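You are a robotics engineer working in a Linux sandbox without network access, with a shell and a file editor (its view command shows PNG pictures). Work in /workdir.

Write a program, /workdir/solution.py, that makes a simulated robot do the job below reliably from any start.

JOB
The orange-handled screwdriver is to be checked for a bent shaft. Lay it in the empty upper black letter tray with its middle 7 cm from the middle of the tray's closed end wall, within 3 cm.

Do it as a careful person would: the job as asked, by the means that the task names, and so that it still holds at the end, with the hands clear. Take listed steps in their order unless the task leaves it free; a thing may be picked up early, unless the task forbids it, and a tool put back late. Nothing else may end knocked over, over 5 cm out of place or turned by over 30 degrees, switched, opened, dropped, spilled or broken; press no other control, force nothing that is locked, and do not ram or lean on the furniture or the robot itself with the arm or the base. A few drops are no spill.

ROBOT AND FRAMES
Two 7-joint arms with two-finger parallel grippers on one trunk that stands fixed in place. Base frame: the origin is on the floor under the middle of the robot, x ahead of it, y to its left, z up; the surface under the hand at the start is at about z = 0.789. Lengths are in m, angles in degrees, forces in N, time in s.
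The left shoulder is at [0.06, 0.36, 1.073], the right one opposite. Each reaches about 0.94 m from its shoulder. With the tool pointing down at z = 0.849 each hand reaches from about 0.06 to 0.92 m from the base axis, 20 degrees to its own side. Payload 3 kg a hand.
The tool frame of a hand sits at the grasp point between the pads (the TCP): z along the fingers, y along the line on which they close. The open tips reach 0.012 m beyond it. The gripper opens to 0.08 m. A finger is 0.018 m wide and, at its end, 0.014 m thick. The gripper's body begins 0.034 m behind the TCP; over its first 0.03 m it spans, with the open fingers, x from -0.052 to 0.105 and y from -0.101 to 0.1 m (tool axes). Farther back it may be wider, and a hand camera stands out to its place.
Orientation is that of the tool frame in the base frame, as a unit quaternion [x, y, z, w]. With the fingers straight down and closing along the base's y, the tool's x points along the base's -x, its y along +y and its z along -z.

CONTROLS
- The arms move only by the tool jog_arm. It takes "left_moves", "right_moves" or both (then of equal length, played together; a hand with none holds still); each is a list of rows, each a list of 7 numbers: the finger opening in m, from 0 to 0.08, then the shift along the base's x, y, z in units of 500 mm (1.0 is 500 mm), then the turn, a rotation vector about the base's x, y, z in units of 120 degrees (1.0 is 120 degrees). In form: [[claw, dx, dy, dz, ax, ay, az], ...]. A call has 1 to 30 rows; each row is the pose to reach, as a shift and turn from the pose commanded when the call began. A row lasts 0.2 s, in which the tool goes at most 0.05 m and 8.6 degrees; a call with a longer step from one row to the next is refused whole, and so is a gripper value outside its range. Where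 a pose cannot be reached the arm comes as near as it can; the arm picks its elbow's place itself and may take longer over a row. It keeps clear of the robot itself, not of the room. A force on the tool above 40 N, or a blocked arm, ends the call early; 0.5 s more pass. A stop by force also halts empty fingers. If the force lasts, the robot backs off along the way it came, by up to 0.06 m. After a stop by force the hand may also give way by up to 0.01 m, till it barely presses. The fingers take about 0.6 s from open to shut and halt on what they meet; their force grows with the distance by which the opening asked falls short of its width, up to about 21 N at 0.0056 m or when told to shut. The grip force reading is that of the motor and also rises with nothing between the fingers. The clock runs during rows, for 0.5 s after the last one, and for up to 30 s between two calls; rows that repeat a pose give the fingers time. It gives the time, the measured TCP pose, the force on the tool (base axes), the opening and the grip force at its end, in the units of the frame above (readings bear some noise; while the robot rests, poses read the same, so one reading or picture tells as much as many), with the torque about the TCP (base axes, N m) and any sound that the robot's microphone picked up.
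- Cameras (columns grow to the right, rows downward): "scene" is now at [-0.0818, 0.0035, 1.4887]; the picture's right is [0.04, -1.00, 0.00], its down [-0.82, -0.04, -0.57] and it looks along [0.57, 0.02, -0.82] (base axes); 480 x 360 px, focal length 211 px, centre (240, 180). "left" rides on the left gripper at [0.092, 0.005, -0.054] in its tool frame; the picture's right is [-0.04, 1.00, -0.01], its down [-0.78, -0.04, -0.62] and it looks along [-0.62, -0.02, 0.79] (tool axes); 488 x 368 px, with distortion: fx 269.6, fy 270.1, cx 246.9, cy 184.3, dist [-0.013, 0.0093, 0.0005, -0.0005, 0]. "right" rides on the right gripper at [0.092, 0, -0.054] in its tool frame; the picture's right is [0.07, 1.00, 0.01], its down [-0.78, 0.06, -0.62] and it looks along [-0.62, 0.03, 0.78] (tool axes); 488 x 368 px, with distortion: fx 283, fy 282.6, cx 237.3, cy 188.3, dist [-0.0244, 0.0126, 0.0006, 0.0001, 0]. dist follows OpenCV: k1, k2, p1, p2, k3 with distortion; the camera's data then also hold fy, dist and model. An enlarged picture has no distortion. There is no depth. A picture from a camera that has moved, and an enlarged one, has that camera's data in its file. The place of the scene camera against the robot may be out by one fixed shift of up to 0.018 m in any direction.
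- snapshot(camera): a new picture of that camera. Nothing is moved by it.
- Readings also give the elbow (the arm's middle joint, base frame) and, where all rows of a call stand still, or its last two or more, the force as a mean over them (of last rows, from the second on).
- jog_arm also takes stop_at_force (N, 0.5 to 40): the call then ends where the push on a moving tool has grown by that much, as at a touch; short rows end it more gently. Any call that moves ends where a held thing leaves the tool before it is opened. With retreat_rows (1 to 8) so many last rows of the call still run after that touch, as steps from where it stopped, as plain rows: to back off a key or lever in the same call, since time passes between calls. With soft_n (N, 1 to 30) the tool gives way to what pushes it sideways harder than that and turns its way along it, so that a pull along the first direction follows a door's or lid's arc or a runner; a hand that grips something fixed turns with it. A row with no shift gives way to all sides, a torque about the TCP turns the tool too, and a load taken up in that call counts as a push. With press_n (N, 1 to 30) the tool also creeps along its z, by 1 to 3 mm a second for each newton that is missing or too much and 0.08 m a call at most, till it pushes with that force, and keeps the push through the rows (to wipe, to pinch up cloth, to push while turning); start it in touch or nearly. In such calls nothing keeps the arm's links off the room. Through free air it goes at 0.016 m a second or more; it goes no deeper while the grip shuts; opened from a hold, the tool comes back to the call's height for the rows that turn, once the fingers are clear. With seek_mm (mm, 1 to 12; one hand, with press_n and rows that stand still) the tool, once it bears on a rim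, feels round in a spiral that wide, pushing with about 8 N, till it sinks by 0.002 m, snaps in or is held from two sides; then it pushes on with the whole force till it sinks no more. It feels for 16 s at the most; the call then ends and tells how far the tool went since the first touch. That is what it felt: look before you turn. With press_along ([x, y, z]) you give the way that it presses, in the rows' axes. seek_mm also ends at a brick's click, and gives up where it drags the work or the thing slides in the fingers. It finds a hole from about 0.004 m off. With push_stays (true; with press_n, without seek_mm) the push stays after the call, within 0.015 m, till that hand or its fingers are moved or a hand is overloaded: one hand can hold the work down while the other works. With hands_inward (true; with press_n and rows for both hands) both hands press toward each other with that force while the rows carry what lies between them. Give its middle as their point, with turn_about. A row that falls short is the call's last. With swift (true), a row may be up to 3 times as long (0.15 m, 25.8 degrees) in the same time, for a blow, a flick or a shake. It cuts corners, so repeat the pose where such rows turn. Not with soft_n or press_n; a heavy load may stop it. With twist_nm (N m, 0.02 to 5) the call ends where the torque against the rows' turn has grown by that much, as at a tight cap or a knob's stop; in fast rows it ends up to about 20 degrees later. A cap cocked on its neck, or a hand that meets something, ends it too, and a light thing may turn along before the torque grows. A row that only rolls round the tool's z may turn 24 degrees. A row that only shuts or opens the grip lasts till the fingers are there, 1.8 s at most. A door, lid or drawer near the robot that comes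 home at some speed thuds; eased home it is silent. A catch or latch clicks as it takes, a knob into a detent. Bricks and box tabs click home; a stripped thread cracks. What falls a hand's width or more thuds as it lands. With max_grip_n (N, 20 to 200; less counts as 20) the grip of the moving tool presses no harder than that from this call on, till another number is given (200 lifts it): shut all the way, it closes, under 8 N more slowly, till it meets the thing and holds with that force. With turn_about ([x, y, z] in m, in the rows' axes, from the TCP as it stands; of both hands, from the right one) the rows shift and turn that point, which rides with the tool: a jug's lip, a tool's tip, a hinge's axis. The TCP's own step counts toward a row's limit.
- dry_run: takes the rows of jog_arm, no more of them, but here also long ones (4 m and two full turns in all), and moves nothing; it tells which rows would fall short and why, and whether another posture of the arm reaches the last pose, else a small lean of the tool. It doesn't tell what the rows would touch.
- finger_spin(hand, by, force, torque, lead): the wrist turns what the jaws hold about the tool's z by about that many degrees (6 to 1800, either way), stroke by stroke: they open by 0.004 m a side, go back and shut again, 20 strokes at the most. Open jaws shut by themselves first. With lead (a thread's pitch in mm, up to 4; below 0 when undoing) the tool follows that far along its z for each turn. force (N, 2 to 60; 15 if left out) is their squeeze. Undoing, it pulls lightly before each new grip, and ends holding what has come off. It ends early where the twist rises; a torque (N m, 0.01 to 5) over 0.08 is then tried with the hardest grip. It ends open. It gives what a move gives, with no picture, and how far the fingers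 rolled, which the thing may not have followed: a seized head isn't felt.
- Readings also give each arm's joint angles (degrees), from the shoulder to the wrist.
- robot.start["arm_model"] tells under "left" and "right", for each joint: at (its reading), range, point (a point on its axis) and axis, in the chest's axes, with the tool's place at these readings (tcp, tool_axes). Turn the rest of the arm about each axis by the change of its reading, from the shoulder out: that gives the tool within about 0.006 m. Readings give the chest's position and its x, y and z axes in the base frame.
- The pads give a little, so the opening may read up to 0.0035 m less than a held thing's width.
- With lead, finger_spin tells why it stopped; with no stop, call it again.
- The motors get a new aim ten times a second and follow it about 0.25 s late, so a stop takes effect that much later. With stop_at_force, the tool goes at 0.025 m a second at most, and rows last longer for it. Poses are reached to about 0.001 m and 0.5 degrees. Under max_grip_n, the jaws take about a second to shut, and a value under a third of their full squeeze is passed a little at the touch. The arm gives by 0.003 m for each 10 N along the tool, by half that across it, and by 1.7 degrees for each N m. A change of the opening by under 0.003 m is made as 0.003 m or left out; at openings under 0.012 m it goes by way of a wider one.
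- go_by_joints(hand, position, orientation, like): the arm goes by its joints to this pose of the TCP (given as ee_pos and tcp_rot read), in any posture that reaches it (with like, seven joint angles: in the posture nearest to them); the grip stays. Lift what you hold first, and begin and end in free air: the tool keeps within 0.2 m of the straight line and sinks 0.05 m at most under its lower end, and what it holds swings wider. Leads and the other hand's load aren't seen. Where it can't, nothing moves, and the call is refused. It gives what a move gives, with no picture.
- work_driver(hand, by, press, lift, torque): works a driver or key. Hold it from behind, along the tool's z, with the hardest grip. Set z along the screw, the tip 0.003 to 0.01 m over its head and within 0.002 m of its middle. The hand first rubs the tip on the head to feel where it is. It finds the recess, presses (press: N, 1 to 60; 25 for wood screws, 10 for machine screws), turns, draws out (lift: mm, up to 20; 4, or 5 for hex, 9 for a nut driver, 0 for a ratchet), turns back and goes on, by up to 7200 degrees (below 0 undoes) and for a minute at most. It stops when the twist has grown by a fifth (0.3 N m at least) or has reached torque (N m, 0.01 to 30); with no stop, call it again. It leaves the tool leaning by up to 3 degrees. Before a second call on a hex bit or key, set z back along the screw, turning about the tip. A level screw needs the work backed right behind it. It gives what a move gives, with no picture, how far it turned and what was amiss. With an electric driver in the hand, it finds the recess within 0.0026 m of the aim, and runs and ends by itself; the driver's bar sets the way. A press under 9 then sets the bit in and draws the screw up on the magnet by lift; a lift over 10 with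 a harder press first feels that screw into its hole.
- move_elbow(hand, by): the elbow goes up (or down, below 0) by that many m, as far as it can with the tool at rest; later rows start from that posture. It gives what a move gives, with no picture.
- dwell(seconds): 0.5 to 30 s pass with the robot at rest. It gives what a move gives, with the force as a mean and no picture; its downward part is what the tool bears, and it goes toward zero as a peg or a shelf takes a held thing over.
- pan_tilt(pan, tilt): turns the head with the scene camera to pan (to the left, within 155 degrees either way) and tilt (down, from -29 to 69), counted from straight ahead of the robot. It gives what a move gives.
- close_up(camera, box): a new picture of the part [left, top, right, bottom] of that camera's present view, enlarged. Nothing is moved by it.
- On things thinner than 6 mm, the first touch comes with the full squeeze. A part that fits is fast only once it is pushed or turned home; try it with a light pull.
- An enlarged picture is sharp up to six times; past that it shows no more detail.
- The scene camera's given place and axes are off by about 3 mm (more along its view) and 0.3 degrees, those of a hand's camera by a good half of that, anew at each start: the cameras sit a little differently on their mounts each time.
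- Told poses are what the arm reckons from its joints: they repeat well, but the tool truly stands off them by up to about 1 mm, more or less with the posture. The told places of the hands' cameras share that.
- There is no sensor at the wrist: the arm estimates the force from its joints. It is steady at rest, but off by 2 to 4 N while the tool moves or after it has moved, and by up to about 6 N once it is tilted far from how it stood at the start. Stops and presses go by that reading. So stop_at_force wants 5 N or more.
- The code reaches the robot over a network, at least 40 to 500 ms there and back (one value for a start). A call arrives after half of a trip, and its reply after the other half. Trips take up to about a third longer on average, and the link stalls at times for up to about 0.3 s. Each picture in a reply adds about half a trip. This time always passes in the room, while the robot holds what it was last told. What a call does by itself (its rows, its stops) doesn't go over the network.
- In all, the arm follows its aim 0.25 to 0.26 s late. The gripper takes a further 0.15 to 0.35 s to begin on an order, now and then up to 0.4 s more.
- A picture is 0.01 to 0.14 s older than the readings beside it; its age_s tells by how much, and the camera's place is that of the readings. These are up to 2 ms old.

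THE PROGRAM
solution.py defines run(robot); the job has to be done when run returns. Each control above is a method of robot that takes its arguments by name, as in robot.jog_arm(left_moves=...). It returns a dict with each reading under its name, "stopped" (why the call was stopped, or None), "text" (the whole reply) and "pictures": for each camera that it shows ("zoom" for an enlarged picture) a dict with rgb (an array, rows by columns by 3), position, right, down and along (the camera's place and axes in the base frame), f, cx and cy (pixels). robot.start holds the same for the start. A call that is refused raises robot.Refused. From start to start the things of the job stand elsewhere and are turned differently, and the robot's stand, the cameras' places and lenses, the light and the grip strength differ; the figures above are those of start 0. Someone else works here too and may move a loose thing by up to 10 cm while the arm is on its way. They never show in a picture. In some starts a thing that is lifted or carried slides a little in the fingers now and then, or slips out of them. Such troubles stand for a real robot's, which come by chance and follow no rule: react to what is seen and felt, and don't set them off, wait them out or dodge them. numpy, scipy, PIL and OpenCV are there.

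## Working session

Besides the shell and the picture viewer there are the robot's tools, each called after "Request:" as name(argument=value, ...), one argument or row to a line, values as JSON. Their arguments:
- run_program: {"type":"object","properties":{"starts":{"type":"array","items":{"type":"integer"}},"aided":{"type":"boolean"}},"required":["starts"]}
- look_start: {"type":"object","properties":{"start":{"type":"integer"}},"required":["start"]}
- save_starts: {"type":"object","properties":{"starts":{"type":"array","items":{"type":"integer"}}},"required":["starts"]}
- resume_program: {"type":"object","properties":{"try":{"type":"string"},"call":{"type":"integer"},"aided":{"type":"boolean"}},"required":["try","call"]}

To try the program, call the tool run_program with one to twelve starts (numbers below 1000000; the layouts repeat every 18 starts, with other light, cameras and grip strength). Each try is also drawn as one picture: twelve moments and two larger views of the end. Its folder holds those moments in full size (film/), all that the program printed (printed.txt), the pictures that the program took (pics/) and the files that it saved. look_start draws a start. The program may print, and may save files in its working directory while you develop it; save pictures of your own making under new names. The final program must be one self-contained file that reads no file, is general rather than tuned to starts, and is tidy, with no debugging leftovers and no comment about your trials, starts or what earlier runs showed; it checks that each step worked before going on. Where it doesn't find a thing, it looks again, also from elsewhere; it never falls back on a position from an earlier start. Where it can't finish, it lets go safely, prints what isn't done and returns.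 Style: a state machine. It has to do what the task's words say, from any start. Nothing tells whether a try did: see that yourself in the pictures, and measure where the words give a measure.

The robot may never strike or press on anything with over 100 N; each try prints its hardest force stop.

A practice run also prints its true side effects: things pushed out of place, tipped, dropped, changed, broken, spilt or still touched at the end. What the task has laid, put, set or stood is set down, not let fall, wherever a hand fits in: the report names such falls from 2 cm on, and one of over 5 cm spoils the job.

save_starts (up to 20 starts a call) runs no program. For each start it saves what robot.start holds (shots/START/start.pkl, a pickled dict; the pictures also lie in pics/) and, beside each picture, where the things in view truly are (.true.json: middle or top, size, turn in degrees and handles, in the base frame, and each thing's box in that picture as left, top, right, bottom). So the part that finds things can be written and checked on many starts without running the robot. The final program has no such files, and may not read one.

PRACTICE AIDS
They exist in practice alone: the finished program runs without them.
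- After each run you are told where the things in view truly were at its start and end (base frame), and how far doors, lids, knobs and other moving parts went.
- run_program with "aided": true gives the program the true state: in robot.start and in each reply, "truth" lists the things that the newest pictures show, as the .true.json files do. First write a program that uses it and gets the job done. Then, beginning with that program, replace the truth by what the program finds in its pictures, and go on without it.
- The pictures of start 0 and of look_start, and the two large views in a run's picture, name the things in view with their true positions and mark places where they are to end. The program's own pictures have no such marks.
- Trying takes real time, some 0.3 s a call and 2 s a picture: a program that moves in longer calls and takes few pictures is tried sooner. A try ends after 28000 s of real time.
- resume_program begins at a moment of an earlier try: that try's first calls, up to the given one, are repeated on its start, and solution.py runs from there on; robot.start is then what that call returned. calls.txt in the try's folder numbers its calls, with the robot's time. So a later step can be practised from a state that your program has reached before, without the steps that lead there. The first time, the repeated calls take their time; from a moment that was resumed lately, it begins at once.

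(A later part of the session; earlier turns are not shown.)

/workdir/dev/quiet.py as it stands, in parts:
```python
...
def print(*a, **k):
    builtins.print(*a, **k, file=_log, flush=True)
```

Request:
run_program(
  starts=[0,2,3,6,7,8,9,12,14,15,16,17],
  aided=true,
)

```text
start 0: the program ran to its end; ended at 46 s after 41 calls; force stops 0; side effects: none; picture: runs/006_start0/film.png
truly, at the start (base frame, m): cross screwdriver middle [0.549, -0.144, 0.805], turned -9.0 degrees; upper letter tray inside top [0.626, 0.104, 0.854], turned 4.0 degrees; upper letter tray middle [0.626, 0.104, 0.882], turned 4.0 degrees; lower letter tray middle [0.626, 0.104, 0.82], turned 4.0 degrees; order form middle [0.626, 0.104, 0.792], its own corners [[0.787, 0.005, 0.792], [0.773, 0.222, 0.793], [0.466, 0.203, 0.793], [0.479, -0.014, 0.792]], 100% lying open; keyboard middle [0.655, -0.518, 0.802], turned -88.0 degrees; HDMI cable box middle [0.917, 0.15, 0.924], turned 64.0 degrees; prepaid card middle [0.881, -0.086, 0.789], turned -127.0 degrees; HDMI cable box middle [0.944, 0.137, 0.924], turned 64.0 degrees
truly, at the end (base frame, m): cross screwdriver middle [0.712, 0.111, 0.868], turned -51.0 degrees; upper letter tray inside top [0.625, 0.103, 0.854], turned 4.0 degrees; upper letter tray middle [0.625, 0.103, 0.882], turned 4.0 degrees; lower letter tray middle [0.626, 0.104, 0.82], turned 4.0 degrees; order form middle [0.626, 0.104, 0.792], its own corners [[0.787, 0.005, 0.792], [0.773, 0.222, 0.793], [0.466, 0.203, 0.793], [0.479, -0.014, 0.792]], 100% lying open; HDMI cable box middle [0.917, 0.15, 0.924], turned 64.0 degrees; HDMI cable box middle [0.944, 0.137, 0.924], turned 64.0 degrees; HDMI cable box middle [0.971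, 0.124, 0.924], turned 64.0 degrees; cable display middle [0.979, 0.117, 0.944], turned 64.0 degrees; HDMI cable box middle [0.998, 0.111, 0.924], turned 64.0 degrees; HDMI cable box middle [1.026, 0.097, 0.924], turned 64.0 degrees; prepaid card middle [0.881, -0.086, 0.789], turned -127.0 degrees; HDMI cable box middle [1.053, 0.084, 0.924], turned 64.0 degrees; top-up card middle [0.968, -0.1, 0.789], turned -121.0 degrees

start 2: the program ran to its end; ended at 61 s after 41 calls; force stops 0; side effects: none; picture: runs/006_start2/film.png
truly, at the start (base frame, m): cross screwdriver middle [0.593, -0.177, 0.812], turned -5.0 degrees; upper letter tray inside top [0.629, 0.159, 0.861], turned 0.0 degrees; upper letter tray middle [0.629, 0.159, 0.89], turned 0.0 degrees; lower letter tray middle [0.629, 0.159, 0.827], turned 0.0 degrees; order form middle [0.629, 0.159, 0.799], its own corners [[0.786, 0.049, 0.798], [0.785, 0.27, 0.799], [0.473, 0.269, 0.799], [0.473, 0.048, 0.798]], 100% lying open; keyboard middle [0.621, -0.472, 0.809], turned -92.0 degrees; HDMI cable box middle [0.91, 0.176, 0.932], turned 90.0 degrees; HDMI cable box middle [0.941, 0.176, 0.932], turned 90.0 degrees; cable display middle [0.95, 0.173, 0.953], turned 90.0 degrees; HDMI cable box middle [0.971, 0.176, 0.932], turned 90.0 degrees; payment leaflet middle [0.926, -0.303, 0.796], its own corners [[1.099, -0.384, 0.795], [1.06, -0.167, 0.795], [0.752, -0.222, 0.796], [0.791, -0.439, 0.796]], 100% lying open; HDMI cable box middle [1.002, 0.176, 0.932], turned 90.0 degrees; prepaid card middle [0.872, -0.027, 0.796], turned -128.0 degrees; HDMI cable box middle [1.032, 0.176, 0.932], turned 90.0 degrees
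truly, at the end (base frame, m): cross screwdriver middle [0.712, 0.16, 0.878], turned 59.0 degrees; upper letter tray inside top [0.63, 0.16, 0.861], turned 0.0 degrees; upper letter tray middle [0.63, 0.16, 0.89], turned 0.0 degrees; lower letter tray middle [0.629, 0.159, 0.827], turned 0.0 degrees; order form middle [0.629, 0.159, 0.799], its own corners [[0.786, 0.049, 0.798], [0.785, 0.27, 0.799], [0.473, 0.269, 0.799], [0.473, 0.048, 0.798]], 100% lying open; HDMI cable box middle [0.91, 0.176, 0.932], turned 90.0 degrees; HDMI cable box middle [0.941, 0.176, 0.932], turned 90.0 degrees; cable display middle [0.95, 0.173, 0.953], turned 90.0 degrees; HDMI cable box middle [0.971, 0.176, 0.932], turned 90.0 degrees; prepaid card middle [0.872, -0.027, 0.796], turned -128.0 degrees; HDMI cable box middle [1.002, 0.176, 0.932], turned 90.0 degrees; HDMI cable box middle [1.032, 0.176, 0.932], turned 90.0 degrees; top-up card middle [0.929, -0.056, 0.796], turned -127.0 degrees

start 3: the program ran to its end; ended at 56 s after 43 calls; force stops 0; side effects: none; picture: runs/006_start3/film.png
truly, at the start (base frame, m): cross screwdriver middle [0.547, -0.117, 0.809], turned 12.0 degrees; upper letter tray inside top [0.646, 0.063, 0.859], turned -2.0 degrees; upper letter tray middle [0.646, 0.063, 0.887], turned -2.0 degrees; lower letter tray middle [0.646, 0.063, 0.825], turned -2.0 degrees; order form middle [0.646, 0.063, 0.797], its own corners [[0.796, -0.051, 0.797], [0.804, 0.166, 0.798], [0.496, 0.177, 0.798], [0.488, -0.041, 0.797]], 100% lying open; HDMI cable box middle [0.916, 0.064, 0.929], turned 61.0 degrees; HDMI cable box middle [0.942, 0.05, 0.929], turned 61.0 degrees; keyboard middle [0.614, -0.559, 0.807], turned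 -94.0 degrees; cable display middle [0.976, 0.028, 0.949], turned 61.0 degrees; HDMI cable box middle [0.969, 0.035, 0.929], turned 61.0 degrees; HDMI cable box middle [0.995, 0.02, 0.929], turned 61.0 degrees; HDMI cable box middle [1.021, 0.005, 0.929], turned 61.0 degrees
truly, at the end (base frame, m): cross screwdriver middle [0.738, 0.065, 0.874], turned -55.0 degrees; upper letter tray inside top [0.646, 0.063, 0.859], turned -2.0 degrees; upper letter tray middle [0.646, 0.063, 0.887], turned -2.0 degrees; lower letter tray middle [0.646, 0.063, 0.825], turned -2.0 degrees; order form middle [0.646, 0.063, 0.797], its own corners [[0.796, -0.051, 0.797], [0.804, 0.166, 0.798], [0.496, 0.177, 0.798], [0.488, -0.041, 0.797]], 100% lying open; HDMI cable box middle [0.916, 0.064, 0.929], turned 61.0 degrees; HDMI cable box middle [0.942, 0.05, 0.929], turned 61.0 degrees; HDMI cable box middle [0.969, 0.035, 0.929], turned 61.0 degrees; cable display middle [0.976, 0.028, 0.949], turned 61.0 degrees; HDMI cable box middle [0.995, 0.02, 0.929], turned 61.0 degrees; HDMI cable box middle [1.021, 0.005, 0.929], turned 61.0 degrees; prepaid card middle [0.878, -0.127, 0.794], turned 41.0 degrees; HDMI cable box middle [1.047, -0.009, 0.929], turned 61.0 degrees

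start 6: the program crashed; ended at 11 s after 10 calls; force stops 0; side effects: none; picture: runs/006_start6/film.png
truly, at the start (base frame, m): cross screwdriver middle [0.779, -0.095, 0.809], turned -12.0 degrees; upper letter tray inside top [0.678, 0.139, 0.86], turned -1.0 degrees; upper letter tray middle [0.678, 0.139, 0.888], turned -1.0 degrees; order form middle [0.678, 0.139, 0.798], its own corners [[0.831, 0.028, 0.798], [0.833, 0.245, 0.798], [0.526, 0.249, 0.798], [0.523, 0.032, 0.798]], 100% lying open; lower letter tray middle [0.678, 0.139, 0.826], turned -1.0 degrees; keyboard middle [0.66, -0.482, 0.808], turned -93.0 degrees; payment leaflet middle [0.962, -0.32, 0.795], its own corners [[1.131, -0.402, 0.795], [1.096, -0.188, 0.795], [0.793, -0.237, 0.795], [0.828, -0.452, 0.795]], 100% lying open; prepaid card middle [0.925, -0.045, 0.795], turned 44.0 degrees; HDMI cable box middle [0.952, 0.137, 0.929], turned 78.0 degrees
truly, at the end (base frame, m): cross screwdriver middle [0.779, -0.095, 0.809], turned -12.0 degrees; upper letter tray inside top [0.678, 0.139, 0.86], turned -1.0 degrees; upper letter tray middle [0.678, 0.139, 0.888], turned -1.0 degrees; HDMI cable box middle [0.952, 0.137, 0.929], turned 78.0 degrees; HDMI cable box middle [0.982, 0.131, 0.929], turned 78.0 degrees; HDMI cable box middle [1.011, 0.125, 0.929], turned 78.0 degrees; prepaid card middle [0.925, -0.045, 0.795], turned 44.0 degrees; lower letter tray middle [0.678, 0.139, 0.826], turned -1.0 degrees; HDMI cable box middle [1.04, 0.119, 0.929], turned 78.0 degrees; order form middle [0.678, 0.139, 0.798], its own corners [[0.831, 0.028, 0.798], [0.833, 0.245, 0.798], [0.526, 0.249, 0.798], [0.523, 0.032, 0.798]], 100% lying open; cable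 display middle [1.02, 0.121, 0.95], turned 78.0 degrees; HDMI cable box middle [1.07, 0.113, 0.929], turned 78.0 degrees
Traceback (most recent call last):
  File "solution.py", line 405, in run
    try: job(robot)
         ~~~^^^^^^^
  File "solution.py", line 426, in job
    R.move(camera_pose(robot, 'right', trays.to_base([0.12, -0.30, 0.40]), c)); pic('r2', 'right')
    ~~~~~~^^^^^^^^^^^^^^^^^^^^^^^^^^^^^^^^^^^^^^^^^^^^^^^^^^^^^^^^^^^^^^^^^^^^
  File "solution.py", line 222, in move
    raise Blocked(f"{self.name} arm: {stopped}")
<run_path>.Blocked: right arm: fell short

start 7: the program ran to its end; ended at 38 s after 34 calls; force stops 0; side effects: none; picture: runs/006_start7/film.png
truly, at the start (base frame, m): cross screwdriver middle [0.678, -0.193, 0.72], turned 5.0 degrees; upper letter tray inside top [0.646, 0.058, 0.764], turned -3.0 degrees; upper letter tray middle [0.646, 0.058, 0.79], turned -3.0 degrees; lower letter tray middle [0.646, 0.058, 0.733], turned -3.0 degrees; order form middle [0.646, 0.058, 0.708], its own corners [[0.779, -0.048, 0.708], [0.791, 0.149, 0.708], [0.512, 0.165, 0.709], [0.501, -0.032, 0.708]], 100% lying open; keyboard middle [0.625, -0.465, 0.717], turned -96.0 degrees; cable display middle [0.934, 0.047, 0.846], turned 88.0 degrees; HDMI cable box middle [0.98, 0.048, 0.827], turned 88.0 degrees
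truly, at the end (base frame, m): cross screwdriver middle [0.729, 0.05, 0.78], turned 56.0 degrees; upper letter tray inside top [0.646, 0.058, 0.764], turned -3.0 degrees; upper letter tray middle [0.646, 0.058, 0.79], turned -3.0 degrees; lower letter tray middle [0.646, 0.058, 0.733], turned -3.0 degrees; order form middle [0.646, 0.058, 0.708], its own corners [[0.779, -0.048, 0.708], [0.791, 0.149, 0.708], [0.512, 0.165, 0.709], [0.501, -0.032, 0.708]], 100% lying open; HDMI cable box middle [0.925, 0.05, 0.827], turned 88.0 degrees; cable display middle [0.934, 0.047, 0.846], turned 88.0 degrees; HDMI cable box middle [0.953, 0.049, 0.827], turned 88.0 degrees; prepaid card middle [0.855, -0.126, 0.705], turned 9.0 degrees; HDMI cable box middle [0.98, 0.048, 0.827], turned 88.0 degrees; HDMI cable box middle [1.007, 0.047, 0.827], turned 88.0 degrees; top-up card middle [0.992, -0.121, 0.705], turned -61.0 degrees

start 8: the program ran to its end; ended at 42 s after 34 calls; force stops 0; side effects: none; picture: runs/006_start8/film.png
truly, at the start (base frame, m): cross screwdriver middle [0.558, -0.196, 0.754], turned -23.0 degrees; upper letter tray inside top [0.593, 0.057, 0.799], turned -6.0 degrees; upper letter tray middle [0.593, 0.057, 0.825], turned -6.0 degrees; lower letter tray middle [0.593, 0.057, 0.767], turned -6.0 degrees; order form middle [0.593, 0.057, 0.741], its own corners [[0.726, -0.06, 0.741], [0.749, 0.143, 0.741], [0.461, 0.175, 0.741], [0.438, -0.029, 0.741]], 100% lying open; HDMI cable box middle [0.81, 0.038, 0.864], turned 84.0 degrees; keyboard middle [0.543, -0.516, 0.75], turned -95.0 degrees; HDMI cable box middle [0.838, 0.035, 0.864], turned 84.0 degrees; HDMI cable box middle [0.866, 0.032, 0.864], turned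 84.0 degrees; cable display middle [0.875, 0.028, 0.884], turned 84.0 degrees; payment leaflet middle [0.817, -0.399, 0.738], its own corners [[0.968, -0.492, 0.738], [0.955, -0.288, 0.738], [0.666, -0.307, 0.738], [0.679, -0.511, 0.738]], 100% lying open; HDMI cable box middle [0.894, 0.029, 0.864], turned 84.0 degrees; prepaid card middle [0.753, -0.151, 0.738], turned 80.0 degrees; HDMI cable box middle [0.923, 0.026, 0.864], turned 84.0 degrees; HDMI cable box middle [0.951, 0.022, 0.864], turned 84.0 degrees
truly, at the end (base frame, m): cross screwdriver middle [0.671, 0.05, 0.815], turned -61.0 degrees; upper letter tray inside top [0.593, 0.057, 0.799], turned -6.0 degrees; upper letter tray middle [0.593, 0.057, 0.825], turned -6.0 degrees; lower letter tray middle [0.593, 0.057, 0.767], turned -6.0 degrees; order form middle [0.593, 0.057, 0.741], its own corners [[0.726, -0.06, 0.741], [0.749, 0.143, 0.741], [0.461, 0.175, 0.741], [0.438, -0.029, 0.741]], 100% lying open; cable display middle [0.875, 0.028, 0.884], turned 84.0 degrees; HDMI cable box middle [0.894, 0.029, 0.864], turned 84.0 degrees; HDMI cable box middle [0.923, 0.026, 0.864], turned 84.0 degrees; HDMI cable box middle [0.951, 0.022, 0.864], turned 84.0 degrees; prepaid card middle [0.753, -0.151, 0.738], turned 80.0 degrees; top-up card middle [0.907, -0.185, 0.738], turned 90.0 degrees

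start 9: the program ran to its end; ended at 81 s after 67 calls; force stops 0; side effects: none; picture: runs/006_start9/film.png
truly, at the start (base frame, m): cross screwdriver middle [0.557, -0.153, 0.719], turned 18.0 degrees; upper letter tray inside top [0.619, 0.122, 0.762], turned 1.0 degrees; upper letter tray middle [0.619, 0.122, 0.787], turned 1.0 degrees; lower letter tray middle [0.619, 0.122, 0.732], turned 1.0 degrees; order form middle [0.619, 0.122, 0.707], its own corners [[0.758, 0.029, 0.707], [0.753, 0.222, 0.708], [0.48, 0.216, 0.708], [0.484, 0.022, 0.707]], 100% lying open; HDMI cable box middle [0.855, 0.129, 0.824], turned 77.0 degrees; keyboard middle [0.614, -0.459, 0.716], turned -75.0 degrees; HDMI cable box middle [0.881, 0.122, 0.824], turned 77.0 degrees; HDMI cable box middle [0.907, 0.116, 0.824], turned 77.0 degrees; cable display middle [0.915, 0.112, 0.842], turned 77.0 degrees; prepaid card middle [0.795, -0.036, 0.705], turned 40.0 degrees; HDMI cable box middle [0.933, 0.11, 0.824], turned 77.0 degrees
truly, at the end (base frame, m):

start 12: the program ran to its end; ended at 65 s after 43 calls; force stops 0; side effects: none; picture: runs/006_start12/film.png
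truly, at the start (base frame, m): cross screwdriver middle [0.605, -0.086, 0.709], turned 9.0 degrees; upper letter tray inside top [0.613, 0.116, 0.754], turned 1.0 degrees; upper letter tray middle [0.613, 0.116, 0.778], turned 1.0 degrees; lower letter tray middle [0.613, 0.116, 0.723], turned 1.0 degrees; order form middle [0.613, 0.116, 0.699], its own corners [[0.751, 0.021, 0.699], [0.749, 0.214, 0.699], [0.476, 0.212, 0.699], [0.477, 0.018, 0.698]], 100% lying open; HDMI cable box middle [0.888, 0.128, 0.815], turned 68.0 degrees; keyboard middle [0.593, -0.408, 0.708], turned -73.0 degrees; HDMI cable box middle [0.913, 0.118, 0.815], turned 68.0 degrees; cable display middle [0.92, 0.113, 0.834], turned 68.0 degrees; HDMI cable box middle [0.938, 0.108, 0.815], turned 68.0 degrees; HDMI cable box middle [0.963, 0.098, 0.815], turned 68.0 degrees; HDMI cable box middle [0.987, 0.088, 0.815], turned 68.0 degrees; prepaid card middle [0.824, -0.068, 0.696], turned 15.0 degrees
truly, at the end (base frame, m): cross screwdriver middle [0.684, 0.118, 0.767], turned 52.0 degrees; upper letter tray inside top [0.614, 0.117, 0.754], turned 1.0 degrees; upper letter tray middle [0.614, 0.117, 0.778], turned 1.0 degrees; lower letter tray middle [0.613, 0.116, 0.723], turned 1.0 degrees; order form middle [0.613, 0.116, 0.699], its own corners [[0.751, 0.021, 0.699], [0.749, 0.214, 0.699], [0.476, 0.212, 0.699], [0.477, 0.018, 0.698]], 100% lying open; HDMI cable box middle [0.863, 0.138, 0.815], turned 68.0 degrees; HDMI cable box middle [0.888, 0.128, 0.815], turned 68.0 degrees; HDMI cable box middle [0.913, 0.118, 0.815], turned 68.0 degrees; cable display middle [0.92, 0.113, 0.834], turned 68.0 degrees; HDMI cable box middle [0.938, 0.108, 0.815], turned 68.0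 degrees; prepaid card middle [0.824, -0.068, 0.696], turned 15.0 degrees; HDMI cable box middle [0.963, 0.098, 0.815], turned 68.0 degrees; HDMI cable box middle [0.987, 0.088, 0.815], turned 68.0 degrees; top-up card middle [0.91, -0.047, 0.696], turned 79.0 degrees; gift card middle [0.977, -0.105, 0.696], turned -23.0 degrees

start 14: the program ran to its end; ended at 128 s after 109 calls; force stops 0; side effects: none; picture: runs/006_start14/film.png
truly, at the start (base frame, m): cross screwdriver middle [0.798, -0.224, 0.799], turned -15.0 degrees; upper letter tray inside top [0.617, 0.062, 0.848], turned -5.0 degrees; upper letter tray middle [0.617, 0.062, 0.876], turned -5.0 degrees; computer mouse middle [0.449, -0.843, 0.802], turned -76.0 degrees; lower letter tray middle [0.617, 0.062, 0.814], turned -5.0 degrees; order form middle [0.617, 0.062, 0.786], its own corners [[0.761, -0.061, 0.786], [0.78, 0.157, 0.786], [0.472, 0.184, 0.787], [0.453, -0.033, 0.786]], 100% lying open; keyboard middle [0.551, -0.56, 0.796], turned -97.0 degrees
truly, at the end (base frame, m):

start 15: the program ran to its end; ended at 50 s after 43 calls; force stops 0; side effects: none; picture: runs/006_start15/film.png
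truly, at the start (base frame, m): cross screwdriver middle [0.691, -0.143, 0.749], turned 0.0 degrees; upper letter tray inside top [0.639, 0.047, 0.796], turned -6.0 degrees; upper letter tray middle [0.639, 0.047, 0.822], turned -6.0 degrees; lower letter tray middle [0.639, 0.047, 0.763], turned -6.0 degrees; order form middle [0.639, 0.047, 0.738], its own corners [[0.772, -0.07, 0.737], [0.794, 0.133, 0.738], [0.507, 0.164, 0.738], [0.485, -0.039, 0.737]], 100% lying open; keyboard middle [0.591, -0.52, 0.747], turned -93.0 degrees; HDMI cable box middle [0.912, 0.036, 0.861], turned 67.0 degrees
truly, at the end (base frame, m): cross screwdriver middle [0.713, 0.041, 0.811], turned 49.0 degrees; upper letter tray inside top [0.639, 0.047, 0.796], turned -6.0 degrees; upper letter tray middle [0.639, 0.047, 0.822], turned -6.0 degrees; lower letter tray middle [0.639, 0.047, 0.763], turned -6.0 degrees; order form middle [0.639, 0.047, 0.738], its own corners [[0.772, -0.07, 0.737], [0.794, 0.133, 0.738], [0.507, 0.164, 0.738], [0.485, -0.039, 0.737]], 100% lying open; HDMI cable box middle [0.912, 0.036, 0.861], turned 67.0 degrees; HDMI cable box middle [0.938, 0.025, 0.861], turned 67.0 degrees; prepaid card middle [0.836, -0.116, 0.735], turned -136.0 degrees; HDMI cable box middle [0.964, 0.014, 0.861], turned 67.0 degrees; cable display middle [0.971, 0.008, 0.88], turned 67.0 degrees; HDMI cable box middle [0.989, 0.003, 0.861], turned 67.0 degrees; HDMI cable box middle [1.015, -0.008, 0.861], turned 67.0 degrees; top-up card middle [0.893, -0.193, 0.735], turned 111.0 degrees; HDMI cable box middle [1.041, -0.019, 0.861], turned 67.0 degrees

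start 16: the program crashed; ended at 11 s after 10 calls; force stops 0; side effects: none; picture: runs/006_start16/film.png
truly, at the start (base frame, m): cross screwdriver middle [0.869, -0.104, 0.815], turned 6.0 degrees; upper letter tray inside top [0.65, 0.179, 0.865], turned 6.0 degrees; upper letter tray middle [0.65, 0.179, 0.893], turned 6.0 degrees; keyboard middle [0.703, -0.443, 0.813], turned -86.0 degrees; lower letter tray middle [0.65, 0.179, 0.83], turned 6.0 degrees; order form middle [0.65, 0.179, 0.803], its own corners [[0.815, 0.086, 0.802], [0.792, 0.304, 0.803], [0.485, 0.272, 0.803], [0.507, 0.055, 0.802]], 100% lying open; HDMI cable box middle [0.907, 0.223, 0.934], turned 94.0 degrees; HDMI cable box middle [0.937, 0.225, 0.934], turned 94.0 degrees; HDMI cable box middle [0.967, 0.228, 0.934], turned 94.0 degrees; cable display middle [0.977, 0.226, 0.955], turned 94.0 degrees; prepaid card middle [0.878, 0.007, 0.8], turned 16.0 degrees; payment leaflet middle [0.986, -0.246, 0.799], its own corners [[1.165, -0.309, 0.799], [1.105, -0.099, 0.799], [0.808, -0.184, 0.8], [0.867, -0.394, 0.8]], 100% lying open; HDMI cable box middle [0.997, 0.23, 0.934], turned 94.0 degrees
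truly, at the end (base frame, m): cross screwdriver middle [0.869, -0.104, 0.815], turned 6.0 degrees; upper letter tray inside top [0.65, 0.179, 0.865], turned 6.0 degrees; upper letter tray middle [0.65, 0.179, 0.893], turned 6.0 degrees; HDMI cable box middle [0.907, 0.223, 0.934], turned 94.0 degrees; prepaid card middle [0.878, 0.007, 0.8], turned 16.0 degrees; HDMI cable box middle [0.937, 0.225, 0.934], turned 94.0 degrees; lower letter tray middle [0.65, 0.179, 0.83], turned 6.0 degrees; HDMI cable box middle [0.967, 0.228, 0.934], turned 94.0 degrees; order form middle [0.65, 0.179, 0.803], its own corners [[0.815, 0.086, 0.802], [0.792, 0.304, 0.803], [0.485, 0.272, 0.803], [0.507, 0.055, 0.802]], 100% lying open; HDMI cable box middle [0.997, 0.23, 0.934], turned 94.0 degrees; cable display middle [0.977, 0.226, 0.955], turned 94.0 degrees
Traceback (most recent call last):
  File "solution.py", line 405, in run
    try: job(robot)
         ~~~^^^^^^^
  File "solution.py", line 426, in job
    R.move(camera_pose(robot, 'right', trays.to_base([0.12, -0.30, 0.40]), c)); pic('r2', 'right')
    ~~~~~~^^^^^^^^^^^^^^^^^^^^^^^^^^^^^^^^^^^^^^^^^^^^^^^^^^^^^^^^^^^^^^^^^^^^
  File "solution.py", line 222, in move
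    raise Blocked(f"{self.name} arm: {stopped}")
<run_path>.Blocked: right arm: fell short

start 17: the program ran to its end; ended at 37 s after 33 calls; force stops 0; side effects: cable stand was pushed out of place; picture: runs/006_start17/film.png
truly, at the start (base frame, m): cross screwdriver middle [0.846, -0.071, 0.764], turned -6.0 degrees; upper letter tray inside top [0.629, 0.146, 0.811], turned 7.0 degrees; upper letter tray middle [0.629, 0.146, 0.837], turned 7.0 degrees; lower letter tray middle [0.629, 0.146, 0.778], turned 7.0 degrees; order form middle [0.629, 0.146, 0.753], its own corners [[0.785, 0.061, 0.752], [0.761, 0.264, 0.753], [0.474, 0.232, 0.753], [0.497, 0.028, 0.752]], 100% lying open; HDMI cable box middle [0.878, 0.181, 0.876], turned 82.0 degrees; HDMI cable box middle [0.906, 0.176, 0.876], turned 82.0 degrees; HDMI cable box middle [0.934, 0.172, 0.876], turned 82.0 degrees; keyboard middle [0.669, -0.409, 0.762], turned -96.0 degrees; cable display middle [0.942, 0.169, 0.896], turned 82.0 degrees; HDMI cable box middle [0.962, 0.168, 0.876], turned 82.0 degrees; HDMI cable box middle [0.99, 0.164, 0.876], turned 82.0 degrees
truly, at the end (base frame, m): cross screwdriver middle [0.71, 0.164, 0.825], turned 75.0 degrees; upper letter tray inside top [0.603, 0.144, 0.811], turned 9.0 degrees; upper letter tray middle [0.603, 0.144, 0.837], turned 9.0 degrees; lower letter tray middle [0.603, 0.144, 0.778], turned 9.0 degrees; HDMI cable box middle [0.847, 0.251, 0.876], turned 38.0 degrees; order form middle [0.604, 0.144, 0.753], its own corners [[0.763, 0.066, 0.752], [0.731, 0.268, 0.753], [0.445, 0.222, 0.753], [0.477, 0.02, 0.752]], 100% lying open; HDMI cable box middle [0.882, 0.206, 0.876], turned 38.0 degrees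; HDMI cable box middle [0.833, 0.28, 0.876], turned 35.0 degrees; HDMI cable box middle [0.899, 0.184, 0.876], turned 38.0 degrees; HDMI cable box middle [0.916, 0.162, 0.876], turned 38.0 degrees; cable display middle [0.868, 0.22, 0.896], turned 38.0 degrees; prepaid card middle [0.865, 0.012, 0.75], turned 70.0 degrees; top-up card middle [0.945, 0.0, 0.75], turned 123.0 degrees
```

```bash
cd /workdir; for s in 17 9 14 0 2 12; do echo "== $s"; grep -v "T 0.0\|plan time" runs/006_start$s/log.txt | sed 's/the force on the tool changed.*got/force/; s/cross screw/sd/; s/jog_arm //' | cut -c1-170 | head -24; done
```

```text
== 17
pick [-0.048 -0.001  0.005] [-0.    0.14 -0.99] yaw 175 -> 247 back 0.000
width 0.0319 0.029488
  STOP lower stopped in row 16 (right hand): force [1.8, 0.7, 1.9]
dz 0.0085 [1.8, 0.7, 1.9]
  T 34.6 up sd [0.71, 0.164, 0.825] 75.0 22 [[57, -18, 140], [3, -10, 141]] 0.0798
  T 34.6 up upper lette [0.603, 0.144, 0.837] 9.0 0
ERR [0.027 0.003 0.015]
interim False
== 9
pick [-0.049  0.     0.005] [-0.09 -0.   -1.  ] yaw 18 -> 56 back 0.000
  T 17.4 hover sd [0.603, -0.194, 0.719] 16.0 22 [[-84, -52, 48], [-29, -50, 53]] 0.0801
pick [-0.049  0.     0.005] [-0.09 -0.   -1.  ] yaw 16 -> 56 back 0.000
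width 0.0317 0.029944000000000002
  T 30.7 lift sd [0.603, -0.194, 0.861] 16.0 22 [[-50, 0, 1], [6, 0, 6]] 0.0317
  T 30.7 lifted close_up sd [0.603, -0.194, 0.86] 16.0 22 [[-50, 0, 2], [6, 0, 6]] 0.0317
  STOP lower stopped in row 11 (right hand): force [-0.2, 0.1, -0.2]
dz -0.0002 [-0.2, 0.1, -0.2]
ERR [-0.095 -0.316  0.097]
pick [-0.049  0.     0.005] [-0.09  0.   -1.  ] yaw 17 -> 56 back 0.000
  T 52.9 go sd [0.694, 0.122, 0.777] 57.0 22 [[-236, 276, 70], [-195, 241, 74]] 0.0796
  T 52.9 go upper lette [0.619, 0.123, 0.787] 1.0 0
pick [-0.049  0.001  0.005] [-0.09 -0.14 -0.99] yaw 56 -> 56 back 0.000
width 0.0323 0.029944000000000002
  STOP lower stopped in row 11 (right hand): force [-0.5, 0.6, -0.8]
dz -0.0009 [-0.5, 0.6, -0.8]
ERR [ 0.002 -0.002  0.014]
== 14
pick [-0.056 -0.     0.005] [ 0.  0. -1.] yaw 165 -> 110 back 0.010
width 0.0362 0.033896
  STOP lower stopped in row 10 (right hand): force [-0.8, -0.4, 1.0]
dz 0.0003 [-0.8, -0.4, 1.0]
ERR [ 0.114 -0.269 -0.05 ]
pick [-0.056 -0.     0.005] [ 0.  0. -1.] yaw 165 -> 110 back 0.010
width 0.0 0.033896
empty
pick [-0.056 -0.     0.005] [ 0.  0. -1.] yaw 165 -> 110 back 0.010
width 0.0 0.033896
empty
pick [-0.056 -0.     0.005] [ 0.  0. -1.] yaw 165 -> 110 back 0.010
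width 0.0 0.033896
empty
pick [-0.056 -0.     0.005] [ 0.  0. -1.] yaw 165 -> 110 back 0.010
width 0.0 0.033896
empty
pick [-0.056 -0.     0.005] [ 0.  0. -1.] yaw 165 -> 110 back 0.010
width 0.0 0.033896
empty
== 0
pick [-0.052 -0.001  0.005] [-0.17  0.14 -0.98] yaw -8 -> -50 back 0.005
  T 16.4 hover sd [0.556, -0.174, 0.805] -9.0 0 [[-71, -36, 40], [-14, -35, 50]] 0.0801
  T 16.4 low close_up sd [0.563, -0.197, 0.805] -11.0 12 [[-81, -57, 35], [-22, -55, 45]] 0.0801
  T 17.7 low sd [0.576, -0.239, 0.802] -11.0 79 [[-117, -111, 129], [-60, -108, 137]] 0.0801
pick [-0.052  0.     0.005] [-0.17 -0.   -0.98] yaw -11 -> -50 back 0.005
  T 25.6 low sd [0.576, -0.239, 0.802] -12.0 79 [[-51, 0, -4], [6, 0, 3]] 0.0304
width 0.0304 0.032071999999999996
  T 27.9 lift sd [0.576, -0.239, 0.958] -12.0 79 [[-52, 0, -4], [6, 0, 2]] 0.0304
  T 27.9 lifted close_up sd [0.575, -0.239, 0.959] -12.0 79 [[-51, 0, -5], [6, 0, 2]] 0.0304
  T 32.2 carry sd [0.712, 0.111, 0.959] -51.0 71 [[-52, 0, -5], [6, 0, 2]] 0.0304
  T 36.5 lower sd [0.712, 0.111, 0.877] -51.0 71 [[-52, 0, -4], [6, 0, 3]] 0.0304
  T 39.3 lower sd [0.712, 0.111, 0.869] -51.0 71 [[-52, 0, -5], [6, 0, 2]] 0.0304
dz -0.0025 [-1.5, 3.2, 2.0]
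  T 41.1 open sd [0.712, 0.112, 0.868] -51.0 79 [[-51, 1, -5], [7, 1, 3]] 0.046
  T 41.1 open upper lette [0.625, 0.103, 0.882] 4.0 0
  T 42.3 up sd [0.712, 0.111, 0.868] -51.0 79 [[-51, 1, 24], [7, 3, 31]] 0.0465
ERR [-0.004  0.002  0.014]
== 2
pick [-0.055 -0.     0.005] [-0.09 -0.   -1.  ] yaw -5 -> 60 back 0.010
  T 21.7 hover sd [0.603, -0.141, 0.809] -7.0 95 [[-67, 37, 53], [-6, 41, 52]] 0.08
  T 21.7 low close_up sd [0.614, -0.094, 0.812] -17.0 17 [[-74, 84, 49], [-14, 97, 55]] 0.08
  T 23.9 low sd [0.613, -0.095, 0.812] -17.0 22 [[-82, 83, 153], [-22, 96, 159]] 0.08
pick [-0.055 -0.001  0.005] [-0.09  0.14 -0.99] yaw -17 -> 60 back 0.010
  T 34.7 low sd [0.613, -0.095, 0.812] -17.0 21 [[-55, 0, 1], [5, 0, 7]] 0.0345
width 0.0345 0.033743999999999996
  T 37.9 lift sd [0.613, -0.095, 0.966] -17.0 21 [[-55, 0, 1], [6, 0, 6]] 0.0345
  T 41.9 carry sd [0.713, 0.159, 0.966] 60.0 5 [[-56, 0, 1], [6, 0, 6]] 0.0345
  T 41.9 over close_up sd [0.713, 0.158, 0.966] 59.0 5 [[-55, -1, 1], [6, -1, 6]] 0.0345
  T 48.1 lower sd [0.713, 0.158, 0.884] 59.0 5 [[-55, -1, 1], [6, -1, 6]] 0.0345
  T 51.5 lower sd [0.713, 0.159, 0.878] 60.0 5 [[-55, 0, 1], [6, 0, 6]] 0.0345
  T 51.5 lower upper lette [0.63, 0.16, 0.89] 0.0 0
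  STOP lower stopped in row 11 (right hand): force [1.7, -0.3, 0.4]
dz 0.0007 [1.7, -0.3, 0.4]
  T 53.6 open sd [0.712, 0.16, 0.878] 59.0 0 [[-56, 1, 1], [6, 1, 6]] 0.0485
ERR [-0.011  0.     0.017]
== 12
nudge 0 0.007 0.02 0 -0.27 0.018
  T 27.1 nudge1 sd [0.604, -0.094, 0.709] 60.0 22 [[-4, -46, 6], [38, -20, 7]] 0.0202
pick [-0.044 -0.     0.005] [-0.09 -0.   -1.  ] yaw 60 -> 51 back 0.000
  T 41.5 low sd [0.603, -0.094, 0.709] 60.0 21 [[-43, 1, 1], [5, 0, 6]] 0.0281
width 0.0281 0.026751999999999998
  T 44.5 lift sd [0.603, -0.094, 0.851] 60.0 21 [[-44, 0, 1], [5, 1, 6]] 0.0281
  T 47.8 carry sd [0.685, 0.117, 0.852] 52.0 5 [[-43, 0, 1], [5, 0, 5]] 0.027
  T 53.4 lower sd [0.685, 0.117, 0.773] 52.0 5 [[-43, 1, 1], [5, 0, 5]] 0.027
  T 56.7 lower sd [0.685, 0.118, 0.767] 52.0 5 [[-43, 1, 1], [6, 0, 5]] 0.027
  T 56.7 lower upper lette [0.614, 0.117, 0.778] 1.0 0
  STOP lower stopped in row 11 (right hand): force [2.1, 1.9, -0.2]
dz -0.0009 [2.1, 1.9, -0.2]
  T 58.5 open sd [0.684, 0.118, 0.767] 52.0 0 [[-43, 2, 1], [6, 2, 6]] 0.041
ERR [-0.003 -0.     0.013]
```

```bash
cd /workdir && cat > dev/show.py <<'E'
import pickle,cv2,numpy as np,sys
P=pickle.load(open(f'runs/{sys.argv[1]}/pics.pkl','rb'))
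sel=sys.argv[2].split(',') if len(sys.argv)>2 else None
ims=[]
for i,p in enumerate(P):
    if sel is None or p['tag'] in sel or str(i) in sel:
        im=cv2.resize(p['rgb'][:,:,::-1],(400,300),interpolation=cv2.INTER_AREA); cv2.putText(im,f"{i} {p['tag']} {p['reading']['clock']}",(5,18),0,.6,(0,255,0),2); ims.append(im)
while len(ims)%3: ims.append(0*ims[0])
cv2.imwrite('dev/a.png',np.vstack([np.hstack(ims[i:i+3]) for i in range(0,len(ims),3)]))
E
python3 dev/show.py 006_start17 stray,r2,hover,gripped,over,overl,overs,done,donel
```

```text
(no output)
```

View /workdir/dev/a.png

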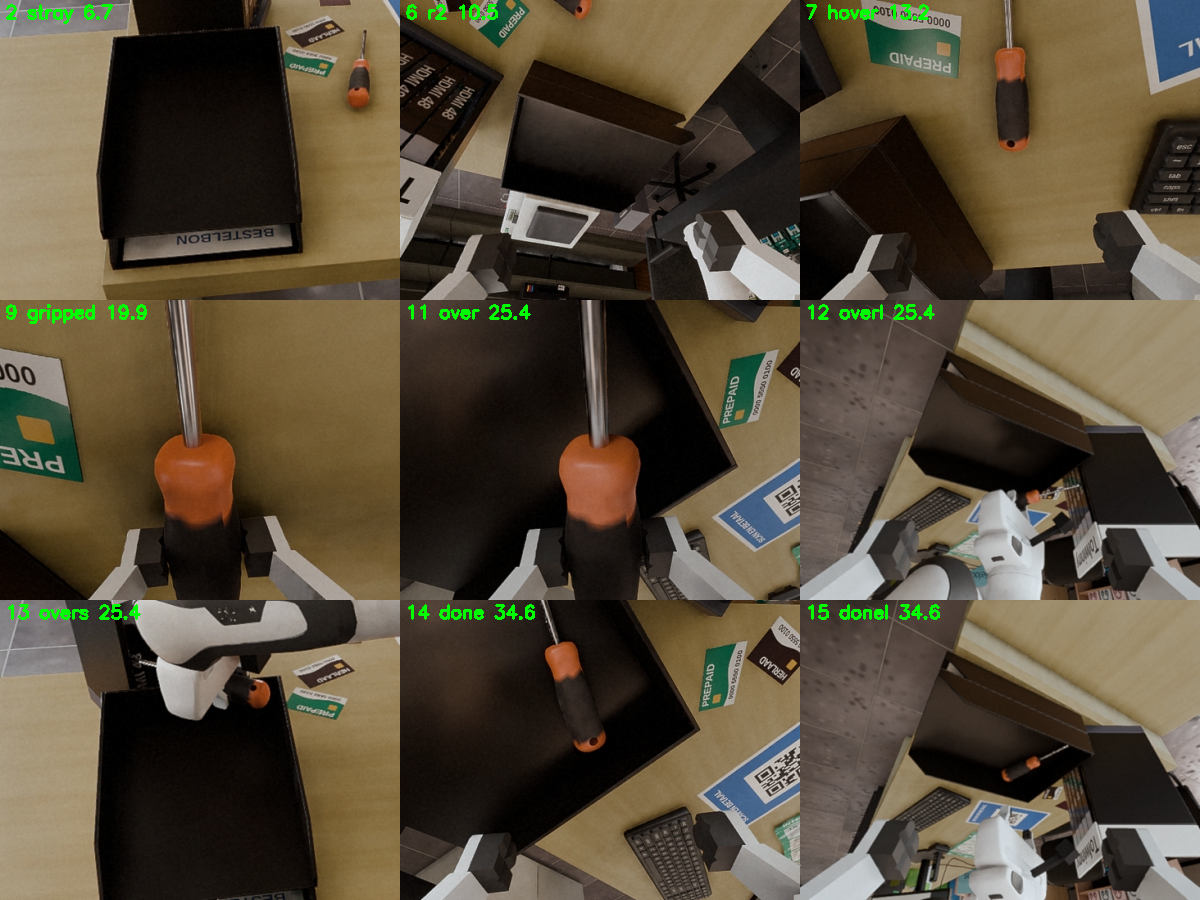

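```bash
cd /workdir && cat > dev/lay2.py <<'E'
import json,numpy as np
extra={0:([.979,.117],64),6:([1.02,.121],78),15:([.971,.008],67)}
def Rz(d): y=np.radians(d);return np.array([[np.cos(y),-np.sin(y)],[np.sin(y),np.cos(y)]])
for s in range(18):
    t={}
    for c in('scene','left','right'): t.update({x['name']:x for x in json.load(open(f'shots/{s}/pics/000_{c}.true.json'))['things']})
    b=t['upper letter tray'];L=b['size'][0]
    own=lambda P:(np.array(P)-b['centre'][:2])@Rz(b['yaw'])
    cor=lambda c,y,sz:np.array([c[:2]+Rz(y)@(np.array([i,j])*sz[:2]/2) for i in(-1,1) for j in(-1,1)])
    d=t.get('cable display'); d=(d['centre'],d['yaw']) if d else extra.get(s)
    k=t['keyboard'];K=own(cor(np.array(k['centre']),k['yaw'],np.array(k['size'])))
    h=(np.array(t['cross screwdriver']['handles'][0][:2])-k['centre'][:2])@Rz(k['yaw']); g=np.linalg.norm(np.maximum(abs(h)-np.array(k['size'][:2])/2,0))
    print(s,'kb lane %.3f handle-kb %.3f'%(-K[:,1].max()-b['size'][1]/2,g), (own(cor(np.array(d[0]),d[1],np.array([.547,.625])*L))/L).round(2).tolist() if d else '')
E
python3 dev/lay2.py; python3 - <<'E'
import pickle,cv2,numpy as np
ims=[]
for s in (3,7,9,14):
    P=pickle.load(open(f'/workdir/runs/006_start{s}/pics.pkl','rb'))
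    ims.append(np.hstack([cv2.resize(next(p for p in P if p['tag']==t)['rgb'][:,:,::-1],(400,300),interpolation=cv2.INTER_AREA) for t in ('area','l1','r1','low')]))
cv2.imwrite('/workdir/dev/a.png',np.vstack(ims))
E
```

```text
0 kb lane 0.269 handle-kb 0.179 [[1.2, -0.43], [0.66, -0.12], [1.47, 0.05], [0.93, 0.36]]
1 kb lane 0.269 handle-kb 0.226 [[1.3, -0.23], [0.67, -0.23], [1.3, 0.31], [0.67, 0.31]]
2 kb lane 0.273 handle-kb 0.071 [[1.27, -0.23], [0.64, -0.23], [1.27, 0.32], [0.64, 0.32]]
3 kb lane 0.270 handle-kb 0.208 [[1.15, -0.46], [0.59, -0.17], [1.4, 0.03], [0.84, 0.31]]
4 kb lane 0.225 handle-kb 0.114 
5 kb lane 0.250 handle-kb 0.070 [[1.32, -0.3], [0.71, -0.18], [1.42, 0.24], [0.81, 0.36]]
6 kb lane 0.269 handle-kb 0.173 [[1.29, -0.36], [0.68, -0.25], [1.39, 0.17], [0.78, 0.29]]
7 kb lane 0.202 handle-kb 0.057 [[1.27, -0.25], [0.65, -0.27], [1.27, 0.29], [0.64, 0.28]]
8 kb lane 0.244 handle-kb 0.124 [[1.22, -0.27], [0.6, -0.27], [1.22, 0.28], [0.6, 0.28]]
9 kb lane 0.261 handle-kb 0.105 [[1.24, -0.39], [0.63, -0.24], [1.37, 0.14], [0.77, 0.29]]
10 kb lane 0.243 handle-kb 0.112 
11 kb lane 0.218 handle-kb 0.061 
12 kb lane 0.203 handle-kb 0.108 [[1.22, -0.4], [0.65, -0.16], [1.43, 0.1], [0.86, 0.35]]
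13 kb lane 0.275 handle-kb 0.105 [[1.39, -0.25], [0.78, -0.36], [1.3, 0.29], [0.68, 0.18]]
14 kb lane 0.271 handle-kb 0.161 
15 kb lane 0.237 handle-kb 0.165 [[1.29, -0.37], [0.7, -0.18], [1.45, 0.16], [0.86, 0.34]]
16 kb lane 0.270 handle-kb 0.113 [[1.29, -0.25], [0.67, -0.22], [1.31, 0.3], [0.69, 0.32]]
17 kb lane 0.217 handle-kb 0.141 [[1.24, -0.39], [0.63, -0.23], [1.38, 0.13], [0.77, 0.3]]
```

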